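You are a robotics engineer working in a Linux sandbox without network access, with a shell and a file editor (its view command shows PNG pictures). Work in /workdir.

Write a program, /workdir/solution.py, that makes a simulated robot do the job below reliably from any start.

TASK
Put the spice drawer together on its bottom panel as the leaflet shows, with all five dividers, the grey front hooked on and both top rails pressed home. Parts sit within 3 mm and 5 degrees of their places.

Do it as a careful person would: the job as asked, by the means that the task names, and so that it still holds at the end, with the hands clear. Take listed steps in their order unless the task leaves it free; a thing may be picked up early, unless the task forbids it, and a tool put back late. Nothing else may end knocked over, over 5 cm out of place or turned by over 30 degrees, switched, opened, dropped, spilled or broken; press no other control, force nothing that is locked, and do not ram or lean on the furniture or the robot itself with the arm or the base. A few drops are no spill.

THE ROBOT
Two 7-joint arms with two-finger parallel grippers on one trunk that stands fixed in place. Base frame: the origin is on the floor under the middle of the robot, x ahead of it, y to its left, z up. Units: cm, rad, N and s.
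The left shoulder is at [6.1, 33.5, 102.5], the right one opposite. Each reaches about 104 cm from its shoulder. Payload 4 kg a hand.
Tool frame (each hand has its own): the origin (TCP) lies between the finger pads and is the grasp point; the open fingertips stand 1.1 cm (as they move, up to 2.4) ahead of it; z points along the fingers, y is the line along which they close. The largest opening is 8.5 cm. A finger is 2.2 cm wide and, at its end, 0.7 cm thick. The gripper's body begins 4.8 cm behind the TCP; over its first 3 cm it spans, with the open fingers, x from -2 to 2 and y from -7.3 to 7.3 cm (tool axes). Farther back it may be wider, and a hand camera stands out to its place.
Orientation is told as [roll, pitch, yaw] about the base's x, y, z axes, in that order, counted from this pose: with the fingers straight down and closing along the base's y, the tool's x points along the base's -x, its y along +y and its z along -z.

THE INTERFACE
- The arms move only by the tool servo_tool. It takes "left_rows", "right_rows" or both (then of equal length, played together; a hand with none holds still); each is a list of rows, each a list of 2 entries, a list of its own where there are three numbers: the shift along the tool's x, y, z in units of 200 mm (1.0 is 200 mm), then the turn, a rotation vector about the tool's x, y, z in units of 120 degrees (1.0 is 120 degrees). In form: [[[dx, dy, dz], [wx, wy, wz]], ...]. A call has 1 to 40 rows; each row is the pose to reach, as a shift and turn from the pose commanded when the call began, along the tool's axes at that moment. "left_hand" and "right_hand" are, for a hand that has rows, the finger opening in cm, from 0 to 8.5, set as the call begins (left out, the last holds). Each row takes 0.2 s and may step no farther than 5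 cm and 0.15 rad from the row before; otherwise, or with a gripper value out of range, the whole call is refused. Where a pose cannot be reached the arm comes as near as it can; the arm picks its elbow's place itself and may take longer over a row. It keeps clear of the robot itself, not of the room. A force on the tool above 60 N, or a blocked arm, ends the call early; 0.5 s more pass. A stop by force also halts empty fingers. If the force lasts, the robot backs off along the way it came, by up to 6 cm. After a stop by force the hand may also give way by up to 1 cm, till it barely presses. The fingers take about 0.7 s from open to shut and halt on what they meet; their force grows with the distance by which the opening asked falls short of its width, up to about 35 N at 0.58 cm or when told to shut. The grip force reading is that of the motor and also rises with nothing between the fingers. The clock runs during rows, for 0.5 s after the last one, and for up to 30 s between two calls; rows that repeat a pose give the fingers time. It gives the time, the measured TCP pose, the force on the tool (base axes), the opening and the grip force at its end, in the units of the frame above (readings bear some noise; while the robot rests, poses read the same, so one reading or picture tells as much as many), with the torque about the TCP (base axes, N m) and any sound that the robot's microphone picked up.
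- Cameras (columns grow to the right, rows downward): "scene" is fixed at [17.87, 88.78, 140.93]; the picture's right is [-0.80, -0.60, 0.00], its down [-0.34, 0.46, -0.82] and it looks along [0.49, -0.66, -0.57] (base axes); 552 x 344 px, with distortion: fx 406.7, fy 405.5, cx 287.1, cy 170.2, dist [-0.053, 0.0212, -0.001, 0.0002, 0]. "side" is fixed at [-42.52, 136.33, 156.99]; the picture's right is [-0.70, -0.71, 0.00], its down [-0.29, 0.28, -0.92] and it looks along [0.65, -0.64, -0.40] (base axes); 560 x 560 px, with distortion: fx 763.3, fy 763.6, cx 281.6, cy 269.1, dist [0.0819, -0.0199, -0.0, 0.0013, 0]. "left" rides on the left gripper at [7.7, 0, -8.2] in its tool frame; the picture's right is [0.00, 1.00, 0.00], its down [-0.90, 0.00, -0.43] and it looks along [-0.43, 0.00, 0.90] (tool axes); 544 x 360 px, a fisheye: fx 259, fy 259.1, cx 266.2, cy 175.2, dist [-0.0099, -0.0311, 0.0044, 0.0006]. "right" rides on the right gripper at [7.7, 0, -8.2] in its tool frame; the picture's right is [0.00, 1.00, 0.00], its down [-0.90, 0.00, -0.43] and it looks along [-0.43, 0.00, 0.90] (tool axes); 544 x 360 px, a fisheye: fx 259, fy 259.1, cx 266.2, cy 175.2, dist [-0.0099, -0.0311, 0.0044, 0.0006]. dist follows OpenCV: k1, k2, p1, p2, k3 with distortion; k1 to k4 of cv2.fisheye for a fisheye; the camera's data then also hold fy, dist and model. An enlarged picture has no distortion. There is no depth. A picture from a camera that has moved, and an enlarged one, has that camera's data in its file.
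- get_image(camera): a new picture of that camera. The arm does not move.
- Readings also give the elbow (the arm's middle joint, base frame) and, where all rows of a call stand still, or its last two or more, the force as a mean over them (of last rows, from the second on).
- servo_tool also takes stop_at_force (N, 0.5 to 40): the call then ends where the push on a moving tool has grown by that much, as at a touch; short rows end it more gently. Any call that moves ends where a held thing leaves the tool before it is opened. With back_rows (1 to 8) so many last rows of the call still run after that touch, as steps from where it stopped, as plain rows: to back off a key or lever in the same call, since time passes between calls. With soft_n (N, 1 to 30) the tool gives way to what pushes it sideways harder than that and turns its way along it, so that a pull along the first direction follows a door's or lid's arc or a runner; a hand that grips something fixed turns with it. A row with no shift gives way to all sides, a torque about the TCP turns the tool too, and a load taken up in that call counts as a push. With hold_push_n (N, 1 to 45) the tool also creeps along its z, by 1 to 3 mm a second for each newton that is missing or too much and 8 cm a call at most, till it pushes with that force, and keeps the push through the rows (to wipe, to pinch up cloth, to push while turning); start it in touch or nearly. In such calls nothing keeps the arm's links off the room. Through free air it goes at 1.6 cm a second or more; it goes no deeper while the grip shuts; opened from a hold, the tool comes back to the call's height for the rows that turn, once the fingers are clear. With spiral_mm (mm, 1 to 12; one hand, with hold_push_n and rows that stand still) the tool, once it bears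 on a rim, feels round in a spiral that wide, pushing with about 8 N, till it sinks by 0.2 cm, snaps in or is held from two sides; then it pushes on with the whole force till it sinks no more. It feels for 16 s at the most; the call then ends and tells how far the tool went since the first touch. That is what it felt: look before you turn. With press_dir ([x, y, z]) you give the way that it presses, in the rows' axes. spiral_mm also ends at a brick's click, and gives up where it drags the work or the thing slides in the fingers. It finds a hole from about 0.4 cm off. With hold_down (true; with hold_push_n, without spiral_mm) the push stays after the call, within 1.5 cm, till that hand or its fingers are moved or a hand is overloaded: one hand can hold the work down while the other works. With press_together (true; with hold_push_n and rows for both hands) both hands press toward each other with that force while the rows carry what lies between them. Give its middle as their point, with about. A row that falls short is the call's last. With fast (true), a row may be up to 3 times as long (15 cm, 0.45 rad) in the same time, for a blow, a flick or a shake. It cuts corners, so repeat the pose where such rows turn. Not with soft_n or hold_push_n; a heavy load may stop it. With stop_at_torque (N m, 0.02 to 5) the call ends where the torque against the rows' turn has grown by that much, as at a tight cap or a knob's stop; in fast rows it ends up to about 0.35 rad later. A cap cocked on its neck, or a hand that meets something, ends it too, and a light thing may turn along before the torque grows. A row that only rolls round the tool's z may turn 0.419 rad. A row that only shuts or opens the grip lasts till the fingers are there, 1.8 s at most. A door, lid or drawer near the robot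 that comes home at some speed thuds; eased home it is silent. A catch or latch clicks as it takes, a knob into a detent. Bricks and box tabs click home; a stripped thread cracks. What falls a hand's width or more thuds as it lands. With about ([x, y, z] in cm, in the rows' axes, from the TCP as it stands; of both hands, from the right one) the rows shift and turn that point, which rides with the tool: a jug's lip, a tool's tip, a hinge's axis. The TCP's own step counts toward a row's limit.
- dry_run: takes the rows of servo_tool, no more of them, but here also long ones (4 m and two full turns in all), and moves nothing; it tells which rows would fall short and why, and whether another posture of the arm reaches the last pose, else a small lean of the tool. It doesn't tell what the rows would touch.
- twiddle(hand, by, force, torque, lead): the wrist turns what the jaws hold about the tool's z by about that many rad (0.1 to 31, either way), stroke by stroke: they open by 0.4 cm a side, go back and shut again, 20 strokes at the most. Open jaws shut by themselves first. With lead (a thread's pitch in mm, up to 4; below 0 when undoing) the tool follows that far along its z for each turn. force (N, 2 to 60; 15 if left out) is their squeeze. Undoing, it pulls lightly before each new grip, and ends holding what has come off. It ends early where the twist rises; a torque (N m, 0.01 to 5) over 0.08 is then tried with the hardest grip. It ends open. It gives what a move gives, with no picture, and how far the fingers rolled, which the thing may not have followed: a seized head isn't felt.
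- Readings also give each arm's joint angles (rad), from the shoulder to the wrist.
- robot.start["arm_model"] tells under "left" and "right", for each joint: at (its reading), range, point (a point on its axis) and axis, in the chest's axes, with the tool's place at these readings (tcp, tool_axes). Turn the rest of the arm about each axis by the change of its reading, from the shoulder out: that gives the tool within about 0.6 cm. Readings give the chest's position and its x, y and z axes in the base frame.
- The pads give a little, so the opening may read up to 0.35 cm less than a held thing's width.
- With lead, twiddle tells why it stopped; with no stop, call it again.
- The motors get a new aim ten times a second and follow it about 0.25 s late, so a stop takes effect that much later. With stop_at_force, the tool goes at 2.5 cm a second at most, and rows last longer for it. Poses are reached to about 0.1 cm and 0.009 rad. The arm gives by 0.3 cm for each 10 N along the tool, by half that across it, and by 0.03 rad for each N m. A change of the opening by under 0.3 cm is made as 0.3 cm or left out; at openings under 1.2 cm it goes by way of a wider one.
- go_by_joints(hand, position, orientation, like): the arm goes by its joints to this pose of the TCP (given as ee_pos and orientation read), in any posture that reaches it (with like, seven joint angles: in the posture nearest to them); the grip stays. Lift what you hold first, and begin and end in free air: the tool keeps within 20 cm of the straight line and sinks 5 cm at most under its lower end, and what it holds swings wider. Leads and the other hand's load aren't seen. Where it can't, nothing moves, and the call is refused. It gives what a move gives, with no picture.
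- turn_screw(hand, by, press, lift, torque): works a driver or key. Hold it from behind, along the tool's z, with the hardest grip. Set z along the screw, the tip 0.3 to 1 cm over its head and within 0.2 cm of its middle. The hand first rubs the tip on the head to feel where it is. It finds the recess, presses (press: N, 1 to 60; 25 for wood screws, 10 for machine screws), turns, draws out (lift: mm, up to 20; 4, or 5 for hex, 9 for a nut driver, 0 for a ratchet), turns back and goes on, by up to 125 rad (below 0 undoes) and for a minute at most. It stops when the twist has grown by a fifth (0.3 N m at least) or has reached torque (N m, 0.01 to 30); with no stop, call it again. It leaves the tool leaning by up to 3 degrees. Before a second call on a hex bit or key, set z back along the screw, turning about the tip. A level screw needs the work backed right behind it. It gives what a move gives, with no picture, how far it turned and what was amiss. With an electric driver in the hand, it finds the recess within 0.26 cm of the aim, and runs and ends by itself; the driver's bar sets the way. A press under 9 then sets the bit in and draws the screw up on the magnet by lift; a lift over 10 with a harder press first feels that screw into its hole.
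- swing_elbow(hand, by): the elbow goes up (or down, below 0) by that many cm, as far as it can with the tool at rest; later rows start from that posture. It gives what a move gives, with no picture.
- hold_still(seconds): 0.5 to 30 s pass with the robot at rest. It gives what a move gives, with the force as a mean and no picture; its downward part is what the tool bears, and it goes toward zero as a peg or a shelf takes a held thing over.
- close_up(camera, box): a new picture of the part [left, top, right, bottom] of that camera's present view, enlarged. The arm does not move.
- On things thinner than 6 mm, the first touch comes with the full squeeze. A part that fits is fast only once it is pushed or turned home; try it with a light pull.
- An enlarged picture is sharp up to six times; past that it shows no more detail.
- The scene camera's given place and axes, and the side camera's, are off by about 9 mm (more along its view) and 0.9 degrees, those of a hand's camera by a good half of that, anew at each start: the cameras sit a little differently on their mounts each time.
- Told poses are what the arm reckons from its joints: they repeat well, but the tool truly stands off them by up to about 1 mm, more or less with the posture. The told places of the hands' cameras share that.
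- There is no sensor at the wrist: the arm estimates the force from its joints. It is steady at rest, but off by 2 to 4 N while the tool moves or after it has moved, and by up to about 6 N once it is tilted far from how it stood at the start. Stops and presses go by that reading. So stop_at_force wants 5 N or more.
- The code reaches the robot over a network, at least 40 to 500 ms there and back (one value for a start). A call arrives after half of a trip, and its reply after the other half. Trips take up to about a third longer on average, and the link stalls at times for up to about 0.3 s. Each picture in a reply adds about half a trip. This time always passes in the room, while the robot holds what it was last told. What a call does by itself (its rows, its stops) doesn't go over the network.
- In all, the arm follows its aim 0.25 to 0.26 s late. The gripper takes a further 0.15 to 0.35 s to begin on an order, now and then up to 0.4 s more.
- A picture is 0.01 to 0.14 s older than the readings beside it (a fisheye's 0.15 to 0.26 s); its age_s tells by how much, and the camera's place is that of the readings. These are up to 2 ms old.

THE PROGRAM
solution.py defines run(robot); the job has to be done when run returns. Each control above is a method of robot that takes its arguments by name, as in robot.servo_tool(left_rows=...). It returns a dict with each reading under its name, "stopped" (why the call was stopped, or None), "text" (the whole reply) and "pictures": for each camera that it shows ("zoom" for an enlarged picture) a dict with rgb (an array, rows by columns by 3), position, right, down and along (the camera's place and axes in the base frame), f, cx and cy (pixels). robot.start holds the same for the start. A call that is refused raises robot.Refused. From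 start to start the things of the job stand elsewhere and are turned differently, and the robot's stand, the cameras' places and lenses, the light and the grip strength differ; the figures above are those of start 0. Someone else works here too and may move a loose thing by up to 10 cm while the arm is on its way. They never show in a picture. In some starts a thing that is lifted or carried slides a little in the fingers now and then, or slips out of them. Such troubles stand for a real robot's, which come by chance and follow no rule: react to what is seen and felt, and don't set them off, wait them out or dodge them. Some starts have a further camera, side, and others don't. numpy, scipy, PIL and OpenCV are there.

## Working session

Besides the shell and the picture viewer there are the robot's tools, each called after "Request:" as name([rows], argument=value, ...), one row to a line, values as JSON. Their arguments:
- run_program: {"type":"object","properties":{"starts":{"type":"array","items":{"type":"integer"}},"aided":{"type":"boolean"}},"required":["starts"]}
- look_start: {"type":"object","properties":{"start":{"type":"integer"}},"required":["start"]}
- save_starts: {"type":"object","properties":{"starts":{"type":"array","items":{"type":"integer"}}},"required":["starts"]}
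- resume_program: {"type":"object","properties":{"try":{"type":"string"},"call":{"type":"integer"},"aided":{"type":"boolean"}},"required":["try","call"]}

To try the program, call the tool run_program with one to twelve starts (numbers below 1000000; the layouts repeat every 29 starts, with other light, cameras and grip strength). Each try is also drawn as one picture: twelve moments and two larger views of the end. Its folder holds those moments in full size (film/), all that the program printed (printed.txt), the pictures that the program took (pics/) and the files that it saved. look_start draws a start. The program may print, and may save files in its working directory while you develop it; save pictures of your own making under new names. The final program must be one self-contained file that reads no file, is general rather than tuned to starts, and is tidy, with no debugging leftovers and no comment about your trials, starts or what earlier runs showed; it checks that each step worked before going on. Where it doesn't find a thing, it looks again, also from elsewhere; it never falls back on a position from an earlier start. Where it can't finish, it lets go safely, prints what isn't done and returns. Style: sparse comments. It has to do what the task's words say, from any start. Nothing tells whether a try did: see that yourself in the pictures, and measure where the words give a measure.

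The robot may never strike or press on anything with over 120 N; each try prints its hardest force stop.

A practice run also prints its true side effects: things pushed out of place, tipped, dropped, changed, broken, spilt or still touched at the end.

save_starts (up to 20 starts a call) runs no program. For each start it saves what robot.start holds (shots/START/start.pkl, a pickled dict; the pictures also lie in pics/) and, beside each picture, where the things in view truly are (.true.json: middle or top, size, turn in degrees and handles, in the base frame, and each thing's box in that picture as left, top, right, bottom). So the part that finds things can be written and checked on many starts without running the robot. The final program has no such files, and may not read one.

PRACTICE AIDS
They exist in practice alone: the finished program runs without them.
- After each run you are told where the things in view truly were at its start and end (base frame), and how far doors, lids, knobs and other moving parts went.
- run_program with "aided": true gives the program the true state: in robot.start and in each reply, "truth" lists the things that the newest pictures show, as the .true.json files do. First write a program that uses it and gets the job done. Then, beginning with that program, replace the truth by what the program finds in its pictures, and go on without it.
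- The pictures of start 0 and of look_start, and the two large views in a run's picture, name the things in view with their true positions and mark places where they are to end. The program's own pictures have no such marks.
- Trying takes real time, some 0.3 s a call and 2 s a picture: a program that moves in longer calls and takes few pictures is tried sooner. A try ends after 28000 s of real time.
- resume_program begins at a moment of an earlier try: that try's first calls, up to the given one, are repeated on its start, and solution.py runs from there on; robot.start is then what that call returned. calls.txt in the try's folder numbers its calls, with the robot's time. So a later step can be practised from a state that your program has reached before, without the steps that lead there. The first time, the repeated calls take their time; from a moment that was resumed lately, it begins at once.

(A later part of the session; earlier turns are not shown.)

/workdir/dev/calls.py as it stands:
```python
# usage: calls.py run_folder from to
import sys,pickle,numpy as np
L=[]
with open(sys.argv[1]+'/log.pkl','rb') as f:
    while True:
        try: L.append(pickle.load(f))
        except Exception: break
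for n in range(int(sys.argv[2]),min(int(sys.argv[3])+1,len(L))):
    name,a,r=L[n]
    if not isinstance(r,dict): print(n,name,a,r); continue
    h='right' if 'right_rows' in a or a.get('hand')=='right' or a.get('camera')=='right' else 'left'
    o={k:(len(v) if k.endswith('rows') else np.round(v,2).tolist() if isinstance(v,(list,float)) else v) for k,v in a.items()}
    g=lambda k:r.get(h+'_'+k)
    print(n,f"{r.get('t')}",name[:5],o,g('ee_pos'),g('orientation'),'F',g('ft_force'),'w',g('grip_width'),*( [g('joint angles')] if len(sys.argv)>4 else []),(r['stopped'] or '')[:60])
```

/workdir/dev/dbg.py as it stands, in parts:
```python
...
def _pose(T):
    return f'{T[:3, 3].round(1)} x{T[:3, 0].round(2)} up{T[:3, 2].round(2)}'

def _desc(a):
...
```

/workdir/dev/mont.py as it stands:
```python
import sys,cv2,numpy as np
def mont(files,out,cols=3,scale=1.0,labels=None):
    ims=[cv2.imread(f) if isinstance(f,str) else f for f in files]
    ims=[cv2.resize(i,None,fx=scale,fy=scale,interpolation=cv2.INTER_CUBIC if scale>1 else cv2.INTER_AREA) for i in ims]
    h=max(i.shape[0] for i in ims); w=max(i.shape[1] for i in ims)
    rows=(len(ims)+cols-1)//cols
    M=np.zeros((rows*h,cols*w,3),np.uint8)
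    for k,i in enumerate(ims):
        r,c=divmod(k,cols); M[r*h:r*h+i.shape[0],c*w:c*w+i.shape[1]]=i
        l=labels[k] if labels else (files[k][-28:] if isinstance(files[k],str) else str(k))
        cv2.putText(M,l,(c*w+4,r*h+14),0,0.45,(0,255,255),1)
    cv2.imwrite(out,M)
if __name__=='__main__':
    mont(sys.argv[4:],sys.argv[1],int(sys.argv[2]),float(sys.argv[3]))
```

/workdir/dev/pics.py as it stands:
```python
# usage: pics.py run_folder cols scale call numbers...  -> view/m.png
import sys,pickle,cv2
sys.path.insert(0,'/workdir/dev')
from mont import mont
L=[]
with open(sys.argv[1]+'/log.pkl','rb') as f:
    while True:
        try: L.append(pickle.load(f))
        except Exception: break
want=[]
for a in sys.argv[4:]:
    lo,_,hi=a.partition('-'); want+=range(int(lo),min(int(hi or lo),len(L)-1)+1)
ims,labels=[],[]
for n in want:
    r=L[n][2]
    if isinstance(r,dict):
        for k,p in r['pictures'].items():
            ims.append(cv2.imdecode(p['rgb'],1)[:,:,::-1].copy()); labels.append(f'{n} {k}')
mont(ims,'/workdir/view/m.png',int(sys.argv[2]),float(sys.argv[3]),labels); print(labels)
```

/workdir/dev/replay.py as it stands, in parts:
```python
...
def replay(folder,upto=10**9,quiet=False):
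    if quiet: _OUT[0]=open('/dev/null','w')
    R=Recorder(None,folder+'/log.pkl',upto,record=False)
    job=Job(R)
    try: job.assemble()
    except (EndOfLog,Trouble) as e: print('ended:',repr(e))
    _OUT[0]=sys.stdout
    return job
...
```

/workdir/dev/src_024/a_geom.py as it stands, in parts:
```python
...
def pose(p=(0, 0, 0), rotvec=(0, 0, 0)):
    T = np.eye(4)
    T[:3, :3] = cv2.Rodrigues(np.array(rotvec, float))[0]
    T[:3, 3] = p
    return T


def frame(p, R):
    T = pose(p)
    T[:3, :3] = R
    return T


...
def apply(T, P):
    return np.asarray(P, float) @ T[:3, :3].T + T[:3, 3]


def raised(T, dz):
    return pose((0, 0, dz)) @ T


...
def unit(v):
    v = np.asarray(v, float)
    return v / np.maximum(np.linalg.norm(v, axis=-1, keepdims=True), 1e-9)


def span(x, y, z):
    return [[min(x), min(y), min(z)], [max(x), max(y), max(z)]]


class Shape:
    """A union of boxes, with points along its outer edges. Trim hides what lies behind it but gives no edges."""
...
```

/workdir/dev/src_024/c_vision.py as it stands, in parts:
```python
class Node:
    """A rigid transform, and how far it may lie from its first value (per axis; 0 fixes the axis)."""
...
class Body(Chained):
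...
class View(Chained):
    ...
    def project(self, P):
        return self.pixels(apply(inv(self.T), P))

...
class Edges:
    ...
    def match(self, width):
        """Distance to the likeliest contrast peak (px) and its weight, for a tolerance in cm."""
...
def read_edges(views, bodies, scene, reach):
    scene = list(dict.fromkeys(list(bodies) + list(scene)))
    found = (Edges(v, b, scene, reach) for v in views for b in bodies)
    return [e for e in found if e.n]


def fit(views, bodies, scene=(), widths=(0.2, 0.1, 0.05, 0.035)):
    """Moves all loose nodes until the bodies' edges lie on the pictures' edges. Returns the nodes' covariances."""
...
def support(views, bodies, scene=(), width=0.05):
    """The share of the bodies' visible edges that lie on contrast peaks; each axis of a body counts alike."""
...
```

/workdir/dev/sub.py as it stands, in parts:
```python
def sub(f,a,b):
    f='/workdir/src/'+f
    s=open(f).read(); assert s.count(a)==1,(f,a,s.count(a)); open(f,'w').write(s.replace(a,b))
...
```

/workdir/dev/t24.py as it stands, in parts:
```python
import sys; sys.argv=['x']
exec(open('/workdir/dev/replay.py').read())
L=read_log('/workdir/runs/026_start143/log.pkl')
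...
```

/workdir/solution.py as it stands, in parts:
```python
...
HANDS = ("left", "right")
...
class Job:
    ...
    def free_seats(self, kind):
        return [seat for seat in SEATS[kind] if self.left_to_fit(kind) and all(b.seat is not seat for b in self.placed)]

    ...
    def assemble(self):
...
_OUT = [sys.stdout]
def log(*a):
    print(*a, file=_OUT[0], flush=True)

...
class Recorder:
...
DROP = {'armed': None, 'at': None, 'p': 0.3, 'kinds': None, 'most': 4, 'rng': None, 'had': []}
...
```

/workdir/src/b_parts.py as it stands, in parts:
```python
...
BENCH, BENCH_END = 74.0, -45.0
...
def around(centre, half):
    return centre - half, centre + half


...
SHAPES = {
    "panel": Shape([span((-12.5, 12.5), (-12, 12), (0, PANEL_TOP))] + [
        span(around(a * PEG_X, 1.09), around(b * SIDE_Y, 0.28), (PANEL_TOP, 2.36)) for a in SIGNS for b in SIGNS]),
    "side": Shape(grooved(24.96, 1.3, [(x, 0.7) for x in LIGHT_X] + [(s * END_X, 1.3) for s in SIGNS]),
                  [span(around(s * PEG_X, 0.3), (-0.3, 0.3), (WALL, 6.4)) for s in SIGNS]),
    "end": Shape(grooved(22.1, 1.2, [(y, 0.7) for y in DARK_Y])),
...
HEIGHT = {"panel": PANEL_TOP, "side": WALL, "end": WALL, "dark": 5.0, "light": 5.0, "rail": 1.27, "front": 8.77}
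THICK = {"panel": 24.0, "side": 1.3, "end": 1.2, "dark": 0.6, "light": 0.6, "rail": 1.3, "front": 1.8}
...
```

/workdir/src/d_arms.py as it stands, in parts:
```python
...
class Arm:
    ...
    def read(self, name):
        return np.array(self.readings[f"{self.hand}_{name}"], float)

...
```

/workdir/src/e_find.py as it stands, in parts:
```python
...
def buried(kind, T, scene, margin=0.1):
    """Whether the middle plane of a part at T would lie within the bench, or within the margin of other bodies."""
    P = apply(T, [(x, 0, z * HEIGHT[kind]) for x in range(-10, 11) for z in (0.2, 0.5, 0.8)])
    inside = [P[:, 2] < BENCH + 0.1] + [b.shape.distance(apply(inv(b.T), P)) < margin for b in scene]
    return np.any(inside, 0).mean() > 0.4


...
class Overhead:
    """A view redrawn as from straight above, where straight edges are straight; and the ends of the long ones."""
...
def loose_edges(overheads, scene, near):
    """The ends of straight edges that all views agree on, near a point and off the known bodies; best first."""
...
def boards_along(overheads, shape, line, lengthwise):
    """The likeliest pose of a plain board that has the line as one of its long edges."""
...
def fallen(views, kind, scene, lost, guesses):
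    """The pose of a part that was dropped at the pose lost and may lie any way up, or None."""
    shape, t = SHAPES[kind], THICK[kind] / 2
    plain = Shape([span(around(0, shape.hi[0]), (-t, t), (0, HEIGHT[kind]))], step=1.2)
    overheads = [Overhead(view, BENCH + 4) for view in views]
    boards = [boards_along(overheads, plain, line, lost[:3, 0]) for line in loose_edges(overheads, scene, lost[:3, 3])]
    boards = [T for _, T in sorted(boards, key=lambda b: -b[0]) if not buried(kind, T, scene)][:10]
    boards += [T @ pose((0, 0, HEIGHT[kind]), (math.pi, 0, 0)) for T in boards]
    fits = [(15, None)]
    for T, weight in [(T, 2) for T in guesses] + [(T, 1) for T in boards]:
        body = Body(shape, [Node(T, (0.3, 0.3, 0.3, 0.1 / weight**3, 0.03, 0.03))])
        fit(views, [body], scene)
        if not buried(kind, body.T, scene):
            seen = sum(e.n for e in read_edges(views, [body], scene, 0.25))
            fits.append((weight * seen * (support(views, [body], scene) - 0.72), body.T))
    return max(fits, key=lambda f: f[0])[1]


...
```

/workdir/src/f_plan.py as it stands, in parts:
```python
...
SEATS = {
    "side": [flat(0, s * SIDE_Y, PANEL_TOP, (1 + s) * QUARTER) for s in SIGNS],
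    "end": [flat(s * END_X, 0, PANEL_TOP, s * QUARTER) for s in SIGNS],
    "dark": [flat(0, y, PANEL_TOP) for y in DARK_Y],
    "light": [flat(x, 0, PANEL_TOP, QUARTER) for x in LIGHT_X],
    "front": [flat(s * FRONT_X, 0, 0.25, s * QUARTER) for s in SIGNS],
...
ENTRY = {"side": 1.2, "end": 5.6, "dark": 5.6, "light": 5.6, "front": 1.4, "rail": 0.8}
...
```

View /workdir/view/m.png

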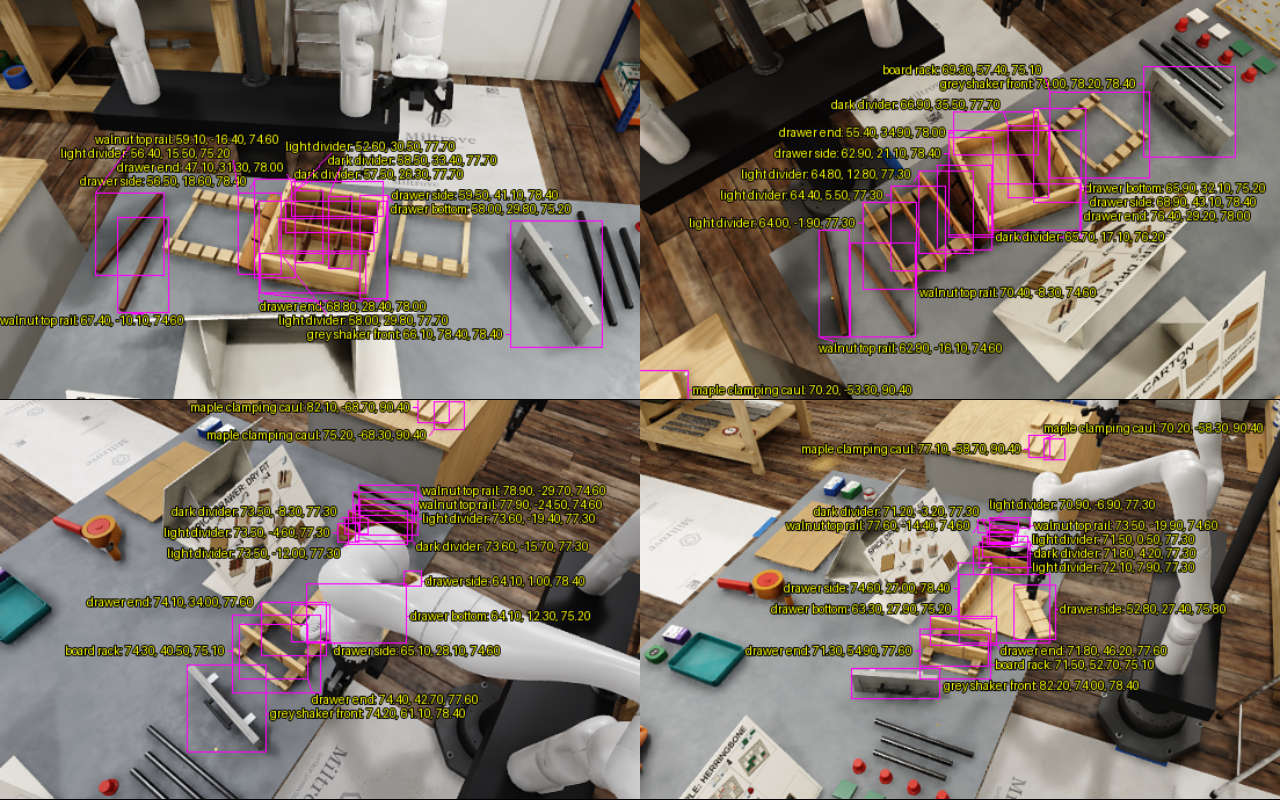

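```bash
cd /workdir && sed -n 60,83p runs/027_start148/trace.txt | cut -c1-200; python3 dev/pics.py runs/027_start148 2 1.1 95-103; cat dev/d2.py dev/d3.py
```

```text
  DROP side at [53.26 29.69 84.44]/-87.2 row 17/22
[94 t=223] fit_next(side) ...
[94 t=223] retrieve(side@[52.02 28.4  84.43]/-93.3) ...
  [94-96] view_of([46.016 24.397], left) -> view 
  [96-98] view_of([54.016 16.397], left) -> view 
  [98-100] view_of([58.016 32.397], left) -> view 
  [100-102] view_of([50.016 40.397], left) -> view 
  [102-102] locate((view,view,view,view)) -> 0.775 
  [102-104] view_of([42.016 33.397], left) -> view 
  [104-106] view_of([50.016 25.397], left) -> view 
  [106-108] view_of([54.016 41.397], left) -> view 
  [108-110] view_of([46.016 49.397], left) -> view 
  [110-110] locate((view,view,view,view)) -> 0.785 
  [110-112] view_of([42.016 15.397], left) -> view 
  [112-116] view_of([50.016  7.397], left) -> view 
  [116-119] view_of([54.016 23.397], left) -> view 
  [119-121] view_of([46.016 31.397], left) -> view 
  [121-121] locate((view,view,view,view)) -> 0.707 
  [121-123] view_of([52.016 24.397], left) -> view 
  [123-125] view_of([60.016 16.397], left) -> view 
  [125-127] view_of([64.016 32.397], left) -> view 
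  [127-129] view_of([56.016 40.397], left) -> view 
  [129-129] locate((view,view,view,view)) -> 0.764 
  [94-129] seek(side@[52.02 28.4  84.43]/-93.3) RAISED Trouble: the dropped side was not found
['96 left', '98 left', '100 left', '102 left']
import glob,pickle,sys,time
for f in sorted(glob.glob('/workdir/src/[a-z]_*.py')): exec(compile(open(f).read(),f,'exec'))
np.set_printoptions(precision=2,suppress=True,linewidth=200)
D=sorted(glob.glob('/workdir/runs/024_*/drop*.pkl'),key=lambda f:(int(f.split('start')[1].split('/')[0]),f))
K={'side':'drawer side','end':'drawer end','dark':'dark divider','light':'light divider'}
def load(i):
    d=pickle.load(open(D[i],'rb'))
    views=[View(p,[Node(T)],[Body(Shape([],list(b)),[Node(S)]) for b,S in scr]) for p,T,scr in d['views']]
    scene=[Body(SHAPES[k],[Node(T)],k) for k,T in d['scene']]
    if i%2 and FOUND.get(i-1) is not None: scene.append(Body(SHAPES[d['kind']],[Node(FOUND[i-1])],d['kind']))
    for b in scene[d['placed']+1:]:
        n=b.chain[0]; T=n.T; n.loosen((0.3,0.3,0.05,0.03,0.01,0.02)); fit(views,[b],scene,widths=(0.3,0.15,0.07,0.035))
        if support(views,[b],scene)<0.75: n.T=T
        n.loosen((0,)*6)
    return d,views,scene
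try: FOUND=pickle.load(open('/tmp/found.pkl','rb'))
except Exception: FOUND={}
if sys.argv[0].endswith('d2.py'):
  ims=[]
  for i in [int(a) for a in sys.argv[1:]] or [i for i in range(24) if i!=19]:
    d,views,scene=load(i); DEBUG=[]; t0=time.time()
    T=fallen(views,d['kind'],scene,[d['at'],d['home']]+[raised(scene[0].T@q,h) for q in SEATS[d['kind']] for h in (0,ENTRY[d['kind']])]); FOUND[i]=T
    fits=DEBUG; fits.sort(key=lambda f:-f[0])
    s=f"{i} {d['kind']} {time.time()-t0:.0f}s f {[(int(a),round(b,2)) for a,b,_ in fits[:4]]}"
    im=views[0].rgb[:,:,::-1].astype(np.uint8).copy()
    if fits:
        T=fits[0][2]; c=apply(T,(0,0,HEIGHT[d['kind']]/2)); t=min([t for t in d['truth'] if t['name']==K[d['kind']]],key=lambda t:np.linalg.norm(t['centre']-c))
        s+=f" err {c-t['centre']} tilt {math.degrees(math.acos(T[2,2])):.0f}/{t['tilt']}"
        for e in read_edges([views[0]],[Body(SHAPES[d['kind']],[Node(T)])],scene,0.25):
            for uv in e.uv: cv2.circle(im,tuple(uv.round().astype(int)),1,(0,255,0),-1)
    im=im[:300,100:480].copy(); cv2.putText(im,str(i),(5,18),0,0.6,(0,255,255),2); ims.append(im)
    print(s,flush=True)
  pickle.dump(FOUND,open('/tmp/found.pkl','wb'))
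  ims+=[ims[0]*0]*(-len(ims)%4); cv2.imwrite('/workdir/view/m.png',np.vstack([np.hstack(ims[r:r+4]) for r in range(0,len(ims),4)]))
import sys
a=sys.argv[1:]; sys.argv=['x']
exec(open('/workdir/dev/d2.py').read())
rows=[]
for i in map(int,a):
    d,views,scene=load(i); DEBUG=[]
    T=fallen(views,d['kind'],scene,[d['at'],d['home']]+[raised(scene[0].T@q,h) for q in SEATS[d['kind']] for h in (0,ENTRY[d['kind']])])
    print(i,d['kind'],'at',d['at'][:3,3],[ (t['centre'],t['yaw'],t['tilt']) for t in d['truth'] if t['name']==K[d['kind']]])
    for e,s,S in sorted(DEBUG,key=lambda f:-f[0])[:5]: print('   ',int(e),round(s,2),apply(S,(0,0,HEIGHT[d['kind']]/2)),twist(S)[3:])
    ims=[]
    for v in views:
        im=cv2.resize(v.rgb[:,:,::-1].astype(np.uint8),None,fx=1.5,fy=1.5,interpolation=cv2.INTER_CUBIC)
        if T is not None and v in views[::2]:
            for e in read_edges([v],[Body(SHAPES[d['kind']],[Node(T)])],scene,0.25):
                for uv in e.uv: cv2.circle(im,tuple((uv*1.5+.25).round().astype(int)),1,(0,255,0),-1)
        ims.append(im[:420,170:650])
    rows.append(np.hstack(ims))
cv2.imwrite('/workdir/view/m.png',np.vstack(rows))
```

View /workdir/view/m.png

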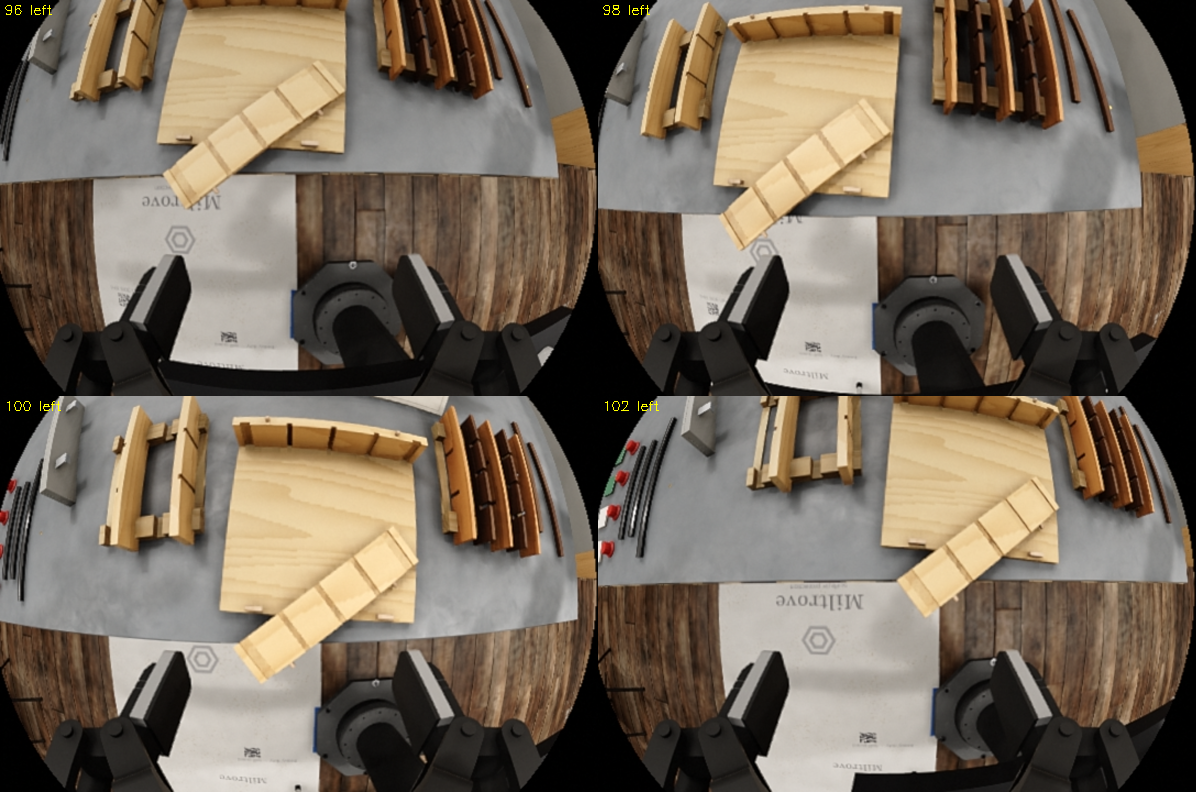

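```bash
cd /workdir && cat > dev/t25.py <<'E'
import sys; a=sys.argv[1:]; sys.argv=['x']
exec(open('/workdir/dev/replay.py').read())
class Got(BaseException): pass
CALLS=[]
_fallen=fallen
def fallen(*args):
    CALLS.append(args); return _fallen(*args)
job=replay(a[0],int(a[1]),True)
views,kind,scene,lost,guesses=CALLS[-1]
shape, t = SHAPES[kind], THICK[kind] / 2
plain = Shape([span(around(0, shape.hi[0]), (-t, t), (0, HEIGHT[kind]))], step=1.2)
overheads = [Overhead(view, BENCH + 4) for view in views]
lines=loose_edges(overheads, scene, lost[:3, 3])
print(len(lines))
boards=[(*boards_along(overheads, plain, line, lost[:3, 0]),line) for line in lines]
for s,T,line in sorted(boards,key=lambda b:-b[0])[:14]:
    out=f"{s:.2f} line {line.round(1).tolist()} {_pose(T)} buried {buried(kind,T,scene)}"
    for F in (T,T @ pose((0, 0, HEIGHT[kind]), (math.pi, 0, 0))):
        body = Body(shape, [Node(F, (0.3, 0.3, 0.3, 0.1, 0.03, 0.03))]); fit(views,[body],scene)
        out+=f" | {support(views,[body],scene):.2f} n{sum(e.n for e in read_edges(views, [body], scene, 0.25))} {body.T[:3,3].round(1)} {buried(kind,body.T,scene)}"
    print(out)
print([ (b.kind,_desc(b)) for b in scene[:2]])
pickle.dump(([(v.picture,v.T,[(b.shape.boxes,b.T) for b in v.screens]) for v in views],kind,[(b.kind,b.T) for b in scene],lost,guesses),open('/tmp/fall.pkl','wb'))
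E
python3 dev/t25.py runs/027_start148 103
```

```text
Trying again: the side slipped out of the left hand.
ended: EndOfLog('end of log')
30
1.10 line [[60.3, 23.3, 75.9], [48.5, 38.4, 75.9]] [56.  28.9 75.3] x[ 0.62 -0.79  0.  ] up[-0.79 -0.62 -0.05] buried True | 0.66 n779 [55.7 29.2 75.4] True | 0.69 n406 [51.6 25.5 75. ] True
0.94 line [[69.2, 21.0, 79.0], [72.6, 38.4, 77.9]] [72.  32.3 78.7] x[-0.19 -0.98  0.06] up[ 0.58 -0.16 -0.8 ] buried False | 0.38 n385 [72.  32.3 78.7] False | 0.44 n360 [75.2 31.6 74.3] False
0.91 line [[55.9, 19.1, 78.1], [45.7, 33.3, 75.0]] [50.9 26.2 75.9] x[ 0.57 -0.8   0.18] up[0.8  0.59 0.09] buried False | 0.61 n442 [51.1 25.9 75.5] False | 0.49 n766 [55.4 29.4 76.4] False
0.85 line [[72.3, 19.0, 74.5], [71.5, 37.4, 77.7]] [72.6 24.5 75.8] x[ 0.04 -0.98 -0.17] up[ 0.59  0.16 -0.79] buried True | 0.30 n313 [72.6 24.3 75.7] True | 0.43 n308 [75.9 25.1 71.2] True
0.81 line [[72.3, 18.1, 73.8], [71.0, 34.4, 80.1]] [71.2 25.3 76.2] x[ 0.07 -0.93 -0.36] up[ 0.57  0.33 -0.75] buried True | 0.39 n296 [71.5 25.3 76.2] True | 0.37 n293 [74.8 27.  71.8] True
0.79 line [[68.5, 23.1, 82.6], [73.2, 38.2, 77.0]] [70.2 30.4 79.6] x[-0.28 -0.9   0.34] up[ 0.49 -0.44 -0.76] buried False | 0.37 n431 [70.1 30.7 79.7] False | 0.44 n412 [72.7 28.1 75.6] False
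0.76 line [[70.5, 14.3, 74.1], [50.3, 15.4, 75.6]] [61.2 15.3 75.3] x[-1.    0.05  0.07] up[-0.01  0.72 -0.69] buried True | 0.38 n265 [61.1 15.5 74.4] True | 0.45 n254 [61.2 19.8 70.8] True
0.75 line [[71.0, 17.9, 75.6], [67.8, 33.0, 82.5]] [70.  25.1 79.3] x[ 0.19 -0.9  -0.4 ] up[ 0.61  0.43 -0.66] buried False | 0.37 n412 [69.9 25.2 79.6] False | 0.42 n433 [73.2 27.6 75.9] False
0.73 line [[67.6, 21.3, 82.1], [76.1, 36.0, 74.5]] [73.  31.5 76.4] x[-0.46 -0.79  0.41] up[ 0.49 -0.61 -0.62] buried True | 0.31 n305 [73.  31.2 76.3] True | 0.39 n381 [75.9 28.  72.9] True
0.73 line [[69.5, 20.8, 79.9], [72.8, 38.2, 77.1]] [70.5 28.9 78.2] x[-0.19 -0.97  0.15] up[ 0.51 -0.23 -0.83] buried False | 0.36 n436 [70.7 28.6 78.3] False | 0.38 n438 [73.2 27.4 73.9] False
0.71 line [[67.2, 20.2, 83.1], [75.4, 35.9, 74.7]] [72.1 30.7 77.1] x[-0.42 -0.8   0.43] up[ 0.42 -0.59 -0.69] buried True | 0.35 n325 [72.  30.4 77.2] True | 0.41 n331 [74.5 27.  73.4] True
0.70 line [[57.1, 14.4, 77.7], [72.9, 15.5, 80.6]] [60.5 14.  78.4] x[-0.98 -0.07 -0.18] up[ 0.18 -0.03 -0.98] buried False | 0.23 n736 [60.5 14.1 78.8] False | 0.29 n463 [61.5 14.2 73.2] False
0.70 line [[69.3, 19.2, 78.2], [68.7, 34.3, 82.4]] [68.5 25.  79.4] x[ 0.04 -0.96 -0.27] up[ 0.59  0.24 -0.77] buried False | 0.30 n456 [68.4 24.7 79.4] False | 0.36 n444 [71.5 26.4 75. ] False
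0.69 line [[72.1, 17.6, 77.8], [71.6, 35.5, 76.6]] [72.4 27.9 77.4] x[ 0.03 -1.    0.07] up[ 0.5  -0.04 -0.87] buried True | 0.38 n406 [72.3 28.  77.3] True | 0.44 n371 [75.1 27.7 72.6] True
[('panel', 'panel@[63.28 28.23 74.08]/-93.1'), ('side', 'side@[74.76 27.57 75.28]/87.1')]
```

```bash
cd /workdir && mkdir -p dev/falls && cat > dev/t26.py <<'E'
# dumps the arguments of fallen() from a run, replayed with that run's own program
import sys; folder=sys.argv[1].rstrip('/'); sys.argv=['x']
exec(compile(open(folder+'/solution.py').read(),'sol','exec'))
_OUT[0]=open('/dev/null','w'); print=lambda *a,**k:None
R=Recorder(None,folder+'/log.pkl',record=False); job=Job(R)
_fallen=fallen; N=[0]; last=[None]
def fallen(views,kind,scene,lost,guesses):
    T=_fallen(views,kind,scene,lost,guesses)
    key=(kind,len(job.placed),len(DROP['had']))
    if key!=last[0]:
        last[0]=key
        pickle.dump(dict(views=[(v.picture,v.T,[(b.shape.boxes,b.T) for b in v.screens]) for v in views],kind=kind,scene=[(b.kind,b.T) for b in scene],lost=lost,guesses=guesses,
          truth=R.truth,found=T,racks=[b.T for b in job.racks],placed=len(job.placed),start={**R.start,'pictures':{h:R.start['pictures'][h] for h in HANDS}},seats=job.free_seats(kind),centre=job.centre),open(f"/workdir/dev/falls/{folder.split('/')[-1]}_{R.n}.pkl",'wb'))
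    return T
try: job.assemble()
except (EndOfLog,Trouble) as e: pass
E
time (ls -d runs/026_* runs/027_* | xargs -P2 -n1 python3 dev/t26.py) ; ls dev/falls
```

```text
026_start140_192.pkl
026_start140_65.pkl
026_start141_268.pkl
026_start142_177.pkl
026_start143_63.pkl
027_start142_166.pkl
027_start142_225.pkl
027_start142_320.pkl
027_start142_368.pkl
027_start143_361.pkl
027_start143_76.pkl
027_start144_197.pkl
027_start144_220.pkl
027_start144_266.pkl
027_start145_100.pkl
027_start146_140.pkl
027_start146_202.pkl
027_start146_324.pkl
027_start147_221.pkl
027_start147_288.pkl
027_start147_399.pkl
027_start148_102.pkl
027_start149_115.pkl
027_start149_170.pkl
027_start149_444.pkl
027_start149_54.pkl
real	8m46.107s
user	16m35.830s
sys	0m13.534s
```

```bash
cd /workdir && python3 - <<'E'
exec(open('dev/sub.py').read())
sub('e_find.py','''    boards = [T for _, T in sorted(boards, key=lambda b: -b[0]) if not buried(kind, T, scene)][:10]
''','''    eye = np.mean([o.eye for o in overheads], 0)
    boards = [pose(nearer * unit(eye - T[:3, 3])) @ T for rank, (_, T) in enumerate(sorted(boards, key=lambda b: -b[0]))
              for nearer in ((0, 0.6, -0.6) if rank < 4 else (0,))]
    boards = [T for T in boards if not buried(kind, T, scene)][:16]
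''')
E
cat > dev/d7.py <<'E'
import glob,pickle,sys,time
for f in sorted(glob.glob('/workdir/src/[a-z]_*.py')): exec(compile(open(f).read(),f,'exec'))
np.set_printoptions(precision=2,suppress=True,linewidth=200)
D=sorted(glob.glob('/workdir/dev/falls/*.pkl'))
OLD=sorted(glob.glob('/workdir/runs/024_*/drop*.pkl'),key=lambda f:(int(f.split('start')[1].split('/')[0]),f))
K={'side':'drawer side','end':'drawer end','dark':'dark divider','light':'light divider','front':'grey shaker front','rail':'walnut top rail'}
FOUND=pickle.load(open('/tmp/found.pkl','rb'))
def load(i):
    d=pickle.load(open(D[i] if i<100 else OLD[i-100],'rb'))
    views=[View(p,[Node(T)],[Body(Shape([],list(b)),[Node(S)]) for b,S in scr]) for p,T,scr in d['views']]
    scene=[Body(SHAPES[k],[Node(T)],k) for k,T in d['scene']]
    if i>=100:
        if i%2 and FOUND.get(i-101) is not None: scene.append(Body(SHAPES[d['kind']],[Node(FOUND[i-101])],d['kind']))
        d['lost']=d['at']; d['guesses']=[d['home']]+[raised(scene[0].T@q,h) for q in SEATS[d['kind']] for h in (0,ENTRY[d['kind']])]
        d['found']=FOUND.get(i-100); d['seats']=SEATS[d['kind']]; d['centre']=scene[0].T[:2,3]
        r=pickle.load(open(OLD[i-100].rsplit('/',1)[0]+'/log.pkl','rb'))[2]
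        d['start']={**r,'pictures':{k:{**p,'rgb':cv2.imdecode(p['rgb'],1)} for k,p in r['pictures'].items()}}
    return d,views,scene
ALL=list(range(len(D)))+[100+i for i in range(24) if i!=19]
if sys.argv[0].endswith('d7.py'):
  for i in ALL[int(sys.argv[1])::2] if len(sys.argv)==2 else map(int,sys.argv[2:]):
    d,views,scene=load(i); t0=time.time()
    T=fallen(views,d['kind'],scene,d['lost'],d['guesses'])
    s=f"{i} {(D[i][19:] if i<100 else '')} {d['kind']} {time.time()-t0:.0f}s"
    if T is not None:
        c=apply(T,(0,0,HEIGHT[d['kind']]/2+0.4*(d['kind']=='side'))); t=min([t for t in d['truth'] if t['name']==K[d['kind']]],key=lambda t:np.linalg.norm(t['centre']-c))
        s+=f" err {c-t['centre']} tilt {math.degrees(math.acos(min(1,T[2,2]))):.0f}/{t['tilt']} sup {support(views,[Body(SHAPES[d['kind']],[Node(T)])],scene):.2f}"
    print(s,flush=True)
E
(python3 dev/d7.py 0 > /tmp/a.txt & python3 dev/d7.py 1 > /tmp/b.txt; wait); sort -n /tmp/a.txt /tmp/b.txt
```

```text
0 026_start140_192.pkl end 9s err [-0.05  0.13 -0.02] tilt 7/7 sup 0.95
1 026_start140_65.pkl side 11s err [0.06 0.07 0.07] tilt 90/90 sup 0.84
2 026_start141_268.pkl light 9s err [-0.06  0.    0.06] tilt 90/90 sup 0.91
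3 026_start142_177.pkl end 8s err [ 0.02  0.11 -0.04] tilt 130/129 sup 0.86
4 026_start143_63.pkl side 13s err [ 0.06 -0.03 -0.01] tilt 0/0 sup 0.95
5 027_start142_166.pkl end 9s err [0.05 0.   0.13] tilt 0/0 sup 0.95
6 027_start142_225.pkl dark 9s err [-0.05 -0.01  0.02] tilt 0/0 sup 0.86
7 027_start142_320.pkl light 9s err [ 0.05 -0.04 -0.02] tilt 109/116 sup 0.86
8 027_start142_368.pkl light 9s err [-0.02  0.04  0.13] tilt 112/112 sup 0.85
9 027_start143_361.pkl dark 9s err [-0.    0.06 -0.14] tilt 94/90 sup 0.93
10 027_start143_76.pkl side 13s err [0.05 0.81 0.23] tilt 76/106 sup 0.87
11 027_start144_197.pkl end 8s err [-0.01 -0.11 -0.13] tilt 0/0 sup 0.90
12 027_start144_220.pkl dark 9s err [ 0.   -0.03 -0.07] tilt 35/35 sup 0.86
13 027_start144_266.pkl dark 9s err [ 0.03 -0.07 -0.09] tilt 34/35 sup 0.86
14 027_start145_100.pkl side 8s err [-0.05 -0.    0.15] tilt 91/90 sup 0.95
15 027_start146_140.pkl end 9s err [0.11 0.02 0.01] tilt 16/16 sup 0.95
16 027_start146_202.pkl end 9s err [ 0.14 -0.03 -0.02] tilt 22/22 sup 0.94
17 027_start146_324.pkl dark 8s err [ 0.05 -0.04  0.03] tilt 0/0 sup 0.92
18 027_start147_221.pkl dark 9s err [ 0.01 -0.05  0.06] tilt 0/0 sup 0.92
19 027_start147_288.pkl light 10s err [ 0.14 -0.08  0.04] tilt 90/90 sup 0.89
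20 027_start147_399.pkl light 9s err [ 0.15 -0.03  0.09] tilt 91/91 sup 0.95
21 027_start148_102.pkl side 8s
22 027_start149_115.pkl side 10s err [-0.01  0.04  0.07] tilt 0/0 sup 0.94
23 027_start149_170.pkl end 10s err [ 0.04 -0.01  0.06] tilt 0/0 sup 0.95
24 027_start149_444.pkl front 14s err [-0.04  0.05 -0.13] tilt 61/61 sup 0.92
25 027_start149_54.pkl side 10s err [0.03 0.05 0.08] tilt 0/0 sup 0.96
100  end 10s err [0.1  0.07 0.05] tilt 0/0 sup 0.94
101  end 7s err [ 0.07 -0.01 -0.01] tilt 22/22 sup 0.95
102  dark 8s err [0.06 0.05 0.03] tilt 90/90 sup 0.94
103  dark 9s err [0.03 0.12 0.01] tilt 50/51 sup 0.94
104  side 12s err [-0.03 -0.13 -0.  ] tilt 1/0 sup 0.96
105  side 11s err [-0.03 -0.07  0.07] tilt 27/27 sup 0.89
106  end 9s err [ 0.01  0.   -0.01] tilt 1/0 sup 0.98
107  end 9s err [0.08 0.02 0.06] tilt 0/0 sup 0.86
108  end 9s err [-0.01  0.01  0.11] tilt 90/90 sup 0.85
109  end 9s err [0.01 0.53 0.08] tilt 10/5 sup 0.76
110  dark 10s err [ 0.11  0.01 -0.01] tilt 80/81 sup 0.86
111  dark 8s err [ 0.12  0.04 -0.  ] tilt 98/97 sup 0.95
112  dark 9s err [ 0.1   0.07 -0.02] tilt 17/17 sup 0.90
113  dark 10s err [0.1  0.09 0.11] tilt 90/90 sup 0.97
114  side 12s err [-0.13 -0.02  0.03] tilt 83/83 sup 0.81
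115  side 9s err [-0.14  0.06  0.07] tilt 90/89 sup 0.86
116  light 10s err [0.01 0.02 0.01] tilt 59/59 sup 0.84
117  light 10s err [-0.02  0.07 -0.01] tilt 0/0 sup 0.82
118  end 7s err [0.04 0.02 0.08] tilt 90/90 sup 0.83
120  light 10s err [0.05 0.37 0.07] tilt 3/3 sup 0.97
121  light 9s err [0.07 0.08 0.12] tilt 91/91 sup 0.89
122  light 9s err [ 0.08 -0.02  0.11] tilt 91/90 sup 0.95
123  light 9s err [ 0.03 -0.03  0.09] tilt 2/2 sup 0.95
```

```bash
cd /workdir && cat > dev/d8.py <<'E'
import sys; sys.argv=['x']
exec(open('/workdir/dev/d7.py').read())
d,views,scene=load(21)
print([t for t in d['truth'] if t['name']=='drawer side'])
x=unit([.62,-.79,0]); y=np.array([0,0,1.]); z=np.cross(x,y)
for dz in (0,):
  T=frame(np.array([52.8,27.4,75.85])-3.2*z,np.c_[x,y,z])
  b=Body(SHAPES['side'],[Node(T,(0.3,0.3,0.3,0.1,0.03,0.03))]); fit(views,[b],scene)
  print(T[:3,3],b.T[:3,3],b.T[:3,2],support(views,[b],scene),[support([v],[b],scene) for v in views])
ims=[]
for v in views:
    im=cv2.resize(v.rgb[:,:,::-1].astype(np.uint8),None,fx=2.5,fy=2.5,interpolation=cv2.INTER_CUBIC)
    for e in read_edges([v],[b],scene,0.25):
        for uv,w in zip(e.uv,e.match(0.05)[1]): cv2.circle(im,tuple((uv*2.5+.75).round().astype(int)),1,(0,255,0) if w>0.2 else (0,0,255),-1)
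    c=(v.project(apply(b.T,(0,0,2.8))[None])[0]*2.5).astype(int); ims.append(im[max(c[1]-230,0):max(c[1]-230,0)+460,c[0]-280:c[0]+280])
cv2.imwrite('/workdir/view/m.png',np.vstack([np.hstack(ims[:2]),np.hstack(ims[2:])]))
E
python3 dev/d8.py
```

```text
[{'name': 'drawer side', 'centre': [74.6, 27.0, 78.4], 'size': [1.3, 25.0, 6.4], 'yaw': 176.0, 'tilt': 0, 'foot_top_z': [75.2, 81.6]}, {'name': 'drawer side', 'centre': [52.8, 27.4, 75.8], 'size': [1.3, 25.0, 6.4], 'yaw': -48.0, 'tilt': 90, 'foot_top_z': [75.2, 76.5]}]
[55.32 29.38 75.85] [55.46 29.49 75.63] [-0.79 -0.62 -0.01] 0.6370806560484272 [0.8100945632619609, 0.419553297663423, 0.913981343331214, 0.46458986943016145]
```

View /workdir/view/m.png

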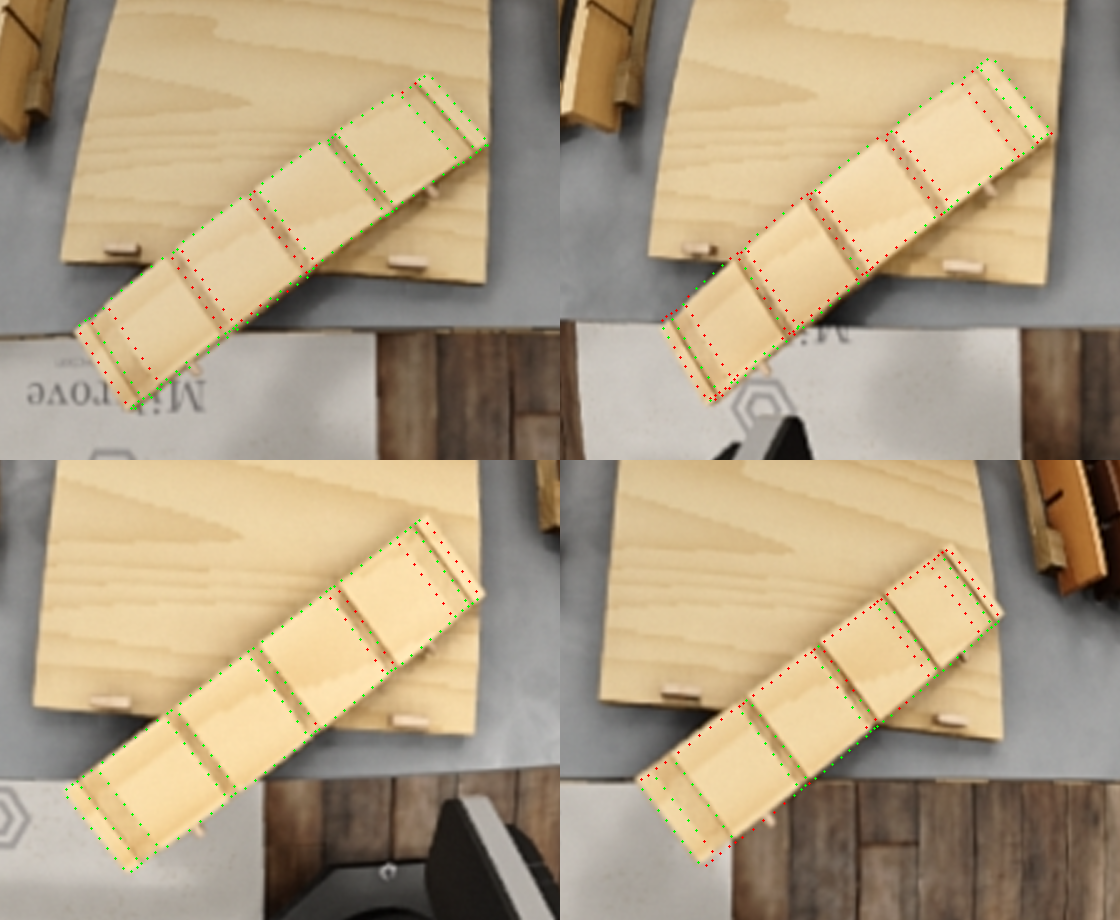

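```bash
cd /workdir && sed -n 1,60p runs/027_start148/trace.txt | grep -v "view_of\|cand" | cut -c1-220; python3 dev/calls.py runs/027_start148 94 102 j | cut -c1-220
```

```text
  [5-5] locate((view)) -> 0.940 
  [5-5] locate((view)) -> 0.939 
  [0-5] find_drawer() -> None panel@[66.06 29.52 74.58]/87.1 true panel[66.7, 29.0, 75.2]/176/t0/z[74.0, 76.4]
  [5-13] calibrate(left) -> None [ 0.164 -0.269  0.889 -0.003  0.001 -0.012] panel@[66.75 29.14 74.  ]/87.6
  found (light@[71.32 -6.73 74.8 ]/176.7,light@[71.73  0.66 74.81]/176.7,light@[72.19  8.04 74.79]/176.6,dark@[71.96  4.34 74.8 ]/176.7,dark@[71.53 -3.03 74.8 ]/176.7)
  found (end@[72.09 46.71 74.84]/-176.2,side@[71.81 51.06 74.84]/3.8,end@[71.51 55.41 74.84]/3.7,side@[71.24 59.73 74.84]/-176.2)
  found (front@[82.22 74.39 74.05]/-162.4)
[21 t=57] make_room() ...
    !! call 25 servo_tool: stopped in row 4 (left hand): the held thing left the tool; the commanded pose is now the measured one []
  [28-28] locate((view)) -> 0.946 
  [28-28] locate((view)) -> 0.946 
  [26-28] find_drawer() -> None panel@[64.85 28.35 74.04]/-93.2 true panel[64.7, 28.2, 75.2]/176/t0/z[74.0, 76.4]
  [36-36] locate((view)) -> 0.931 
  [36-36] locate((view)) -> 0.931 
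  [34-36] find_drawer() -> None panel@[63.36 28.1  74.05]/-93.2 true panel[63.2, 27.9, 75.2]/176/t0/z[74.0, 76.4]
  [36-45] calibrate(right) -> None [-0.348  0.243  0.033 -0.004  0.003 -0.007] panel@[63.16 27.95 74.  ]/-94.1
[45 t=121] fit_next(side) ...
  [45-45] plan(side) -> left side@[71.24 59.73 74.84]/-176.2 -> [74.48 27.13 75.2 ]/85.9 cost 2.4 G [-2.   0.   5.6] tilt 0.40 
  [48-48] confirm(side@[71.24 59.73 74.84]/-176.2, view) -> True side@[71.24 59.47 74.8 ]/-176.3 1.00 true side[71.2, 59.5, 78.0]/-87/t0/z[74.8, 81.2]
  [49-52] close_on(left, side@[71.24 59.47 74.8 ]/-176.3, [-2.   0.   5.6] z[-0.39  0.   -0.92], (0.200,0.200,0.030,0.005,0.003,0.020), 0.750) -> None off [ -0.9   1.4  -0.5   3.7  -3.3 -11.9] F [-1.   0.8  1.2] M [ 0.1 
  [45-52] take(side) -> left side@[71.22 59.27 74.8 ]/-176.0 -> [74.48 27.13 75.2 ]/85.9 cost 2.4 G [-2.   0.   5.6] tilt 0.40 
  [54-54] measure_hold(left, (view)) -> True [0.99] [71.22 59.29 77.31] true side[71.2, 59.4, 80.5]/-87/t1/z[77.3, 83.7]
  [60-60] locate((view,view)) -> 0.968 
  [60-60] measure_hold(left, (view,view)) -> True [0.7, 0.99] [74.57 26.95 78.42] true side[74.6, 26.9, 81.6]/175/t1/z[78.3, 84.9]
  [58-60] sight(left) -> True hold [-1.6 -0.6  0.2 -0.6 -2.3 -4.9] base [ 1.4 -0.2 -0.6  8.7]
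  [64-64] locate((view,view,view)) -> 0.898 
  [64-64] measure_hold(left, (view,view,view)) -> True [0.87, 0.99, 0.94] [74.4  27.22 76.49] true side[74.5, 27.1, 79.8]/176/t0/z[76.5, 83.1]
  [61-64] sight(left) -> True hold [-0.2 -0.1 -1.  -1.1 -7.1 -0.1] base [-0.4  0.1 -0.6  3.5]
  [64-68] settle(left, [74.46 27.17 76.64]/86.6) -> None [ 0.1  0.1  0.2 -2.5 -0.4  0.4]
  [71-71] locate((view,view)) -> 0.957 
  [71-71] measure_hold(left, (view,view)) -> True [0.84, 0.93] [74.49 27.01 75.76] true side[74.6, 27.0, 79.0]/176/t0/z[75.7, 82.2]
  [69-71] sight(left) -> True hold [-1.2 -0.6 -0.5 -1.4 -6.2 -3.6] base [ 0.7  0.6 -0.5 -1.5]
  [60-71] enter(left, [ 0.   11.35  1.2 ]/180.0) -> None miss [-0.3 -0.   6.1 -2.8  0.5 -1.6] F [-0.6 -0.9  1.1] M [ 0.43 -0.23 -0.17] w 1.27
  [71-72] sink(left, [74.51 27.08 75.15]/86.5, g) -> True miss [-0.3 -0.5  0.4 -3.8 -1.5 -1.2] F [-1.  -0.4  5. ] M [ 0.33 -0.19 -0.12] w 1.27
  [72-73] push(left, 8) -> None F [-1.2 -1.1  6.3] M [ 0.44 -0.19 -0.05] w 1.27
  [78-78] locate((view)) -> 0.956 
  [76-78] check(left, side@[74.56 27.05 75.2 ]/86.4, [ 0.   11.35  1.2 ]/180.0, False) -> True [0.3 0.2 0.  0.  0.  1.8] true side[74.6, 27.0, 78.4]/176/t0/z[75.2, 81.6] panel[63.3, 27.9, 75.2]/176/t0/z[74.0, 76.4]
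[79 t=194] fit_next(side) ...
  [79-79] plan(side) -> left side@[71.81 51.06 74.84]/3.8 -> [51.95 28.39 75.17]/-93.4 cost 0.3 G [-0.8  0.   5.6] tilt 0.70 
  [82-82] confirm(side@[71.81 51.06 74.84]/3.8, view) -> True side@[71.7  50.73 74.8 ]/4.1 0.99 true side[71.6, 50.7, 78.0]/93/t0/z[74.8, 81.2]
  [83-86] close_on(left, side@[71.7  50.73 74.8 ]/4.1, [-0.8  0.   5.6] z[ 0.64  0.   -0.76], (0.200,0.200,0.030,0.005,0.003,0.020), 0.750) -> None off [-1.2  1.2 -0.8  6.6 -0.3 -8.8] F [-2.   0.   2.1] M [-0.06 -0.36 -0
  [79-86] take(side) -> left side@[71.73 50.54 74.81]/4.6 -> [51.95 28.39 75.17]/-93.4 cost 0.3 G [-0.8  0.   5.6] tilt 0.70 
  [88-88] measure_hold(left, (view)) -> True [0.99] [71.66 50.54 77.25] true side[71.5, 50.5, 80.4]/93/t1/z[77.2, 83.7]
  DROP side at [53.26 29.69 84.44]/-87.2 row 17/22
94 222.6 servo {'left_rows': 2} [52.21, 29.02, 93.54] [-0.005, 0.696, 1.498] F [-0.7, 0.6, 1.5] w 2.67 [-0.159, 0.642, 0.265, 1.592, -0.785, 1.384, 2.379] 
95 229.2 servo {'left_rows': 17, 'left_hand': 8.5} [40.43, 23.14, 100.04] [0.007, 0.501, -3.136] F [-0.2, 1.0, 0.8] w 8.48 [0.159, -0.105, -0.264, 2.246, 0.323, 0.557, -0.668] 
96 None get_i {'camera': 'left'} None None F None w None None 
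97 232.1 servo {'left_rows': 7, 'left_hand': 8.5} [46.01, 16.37, 100.0] [0.007, 0.499, -3.136] F [-1.2, 0.3, 0.3] w 8.48 [0.241, 0.106, -0.363, 2.049, 0.534, 0.632, -0.976] 
98 None get_i {'camera': 'left'} None None F None w None None 
99 235.5 servo {'left_rows': 9, 'left_hand': 8.5} [50.03, 32.4, 100.06] [0.003, 0.499, -3.138] F [-2.9, -1.4, 0.6] w 8.48 [-0.18, 0.077, -0.206, 2.075, 0.051, 0.49, -0.065] 
100 None get_i {'camera': 'left'} None None F None w None None 
101 238.4 servo {'left_rows': 7, 'left_hand': 8.5} [41.99, 40.37, 99.99] [0.003, 0.501, -3.138] F [0.2, -1.4, -0.6] w 8.48 [-0.361, -0.093, -0.016, 2.244, -0.33, 0.539, 0.586] 
102 None get_i {'camera': 'left'} None None F None w None None 
```

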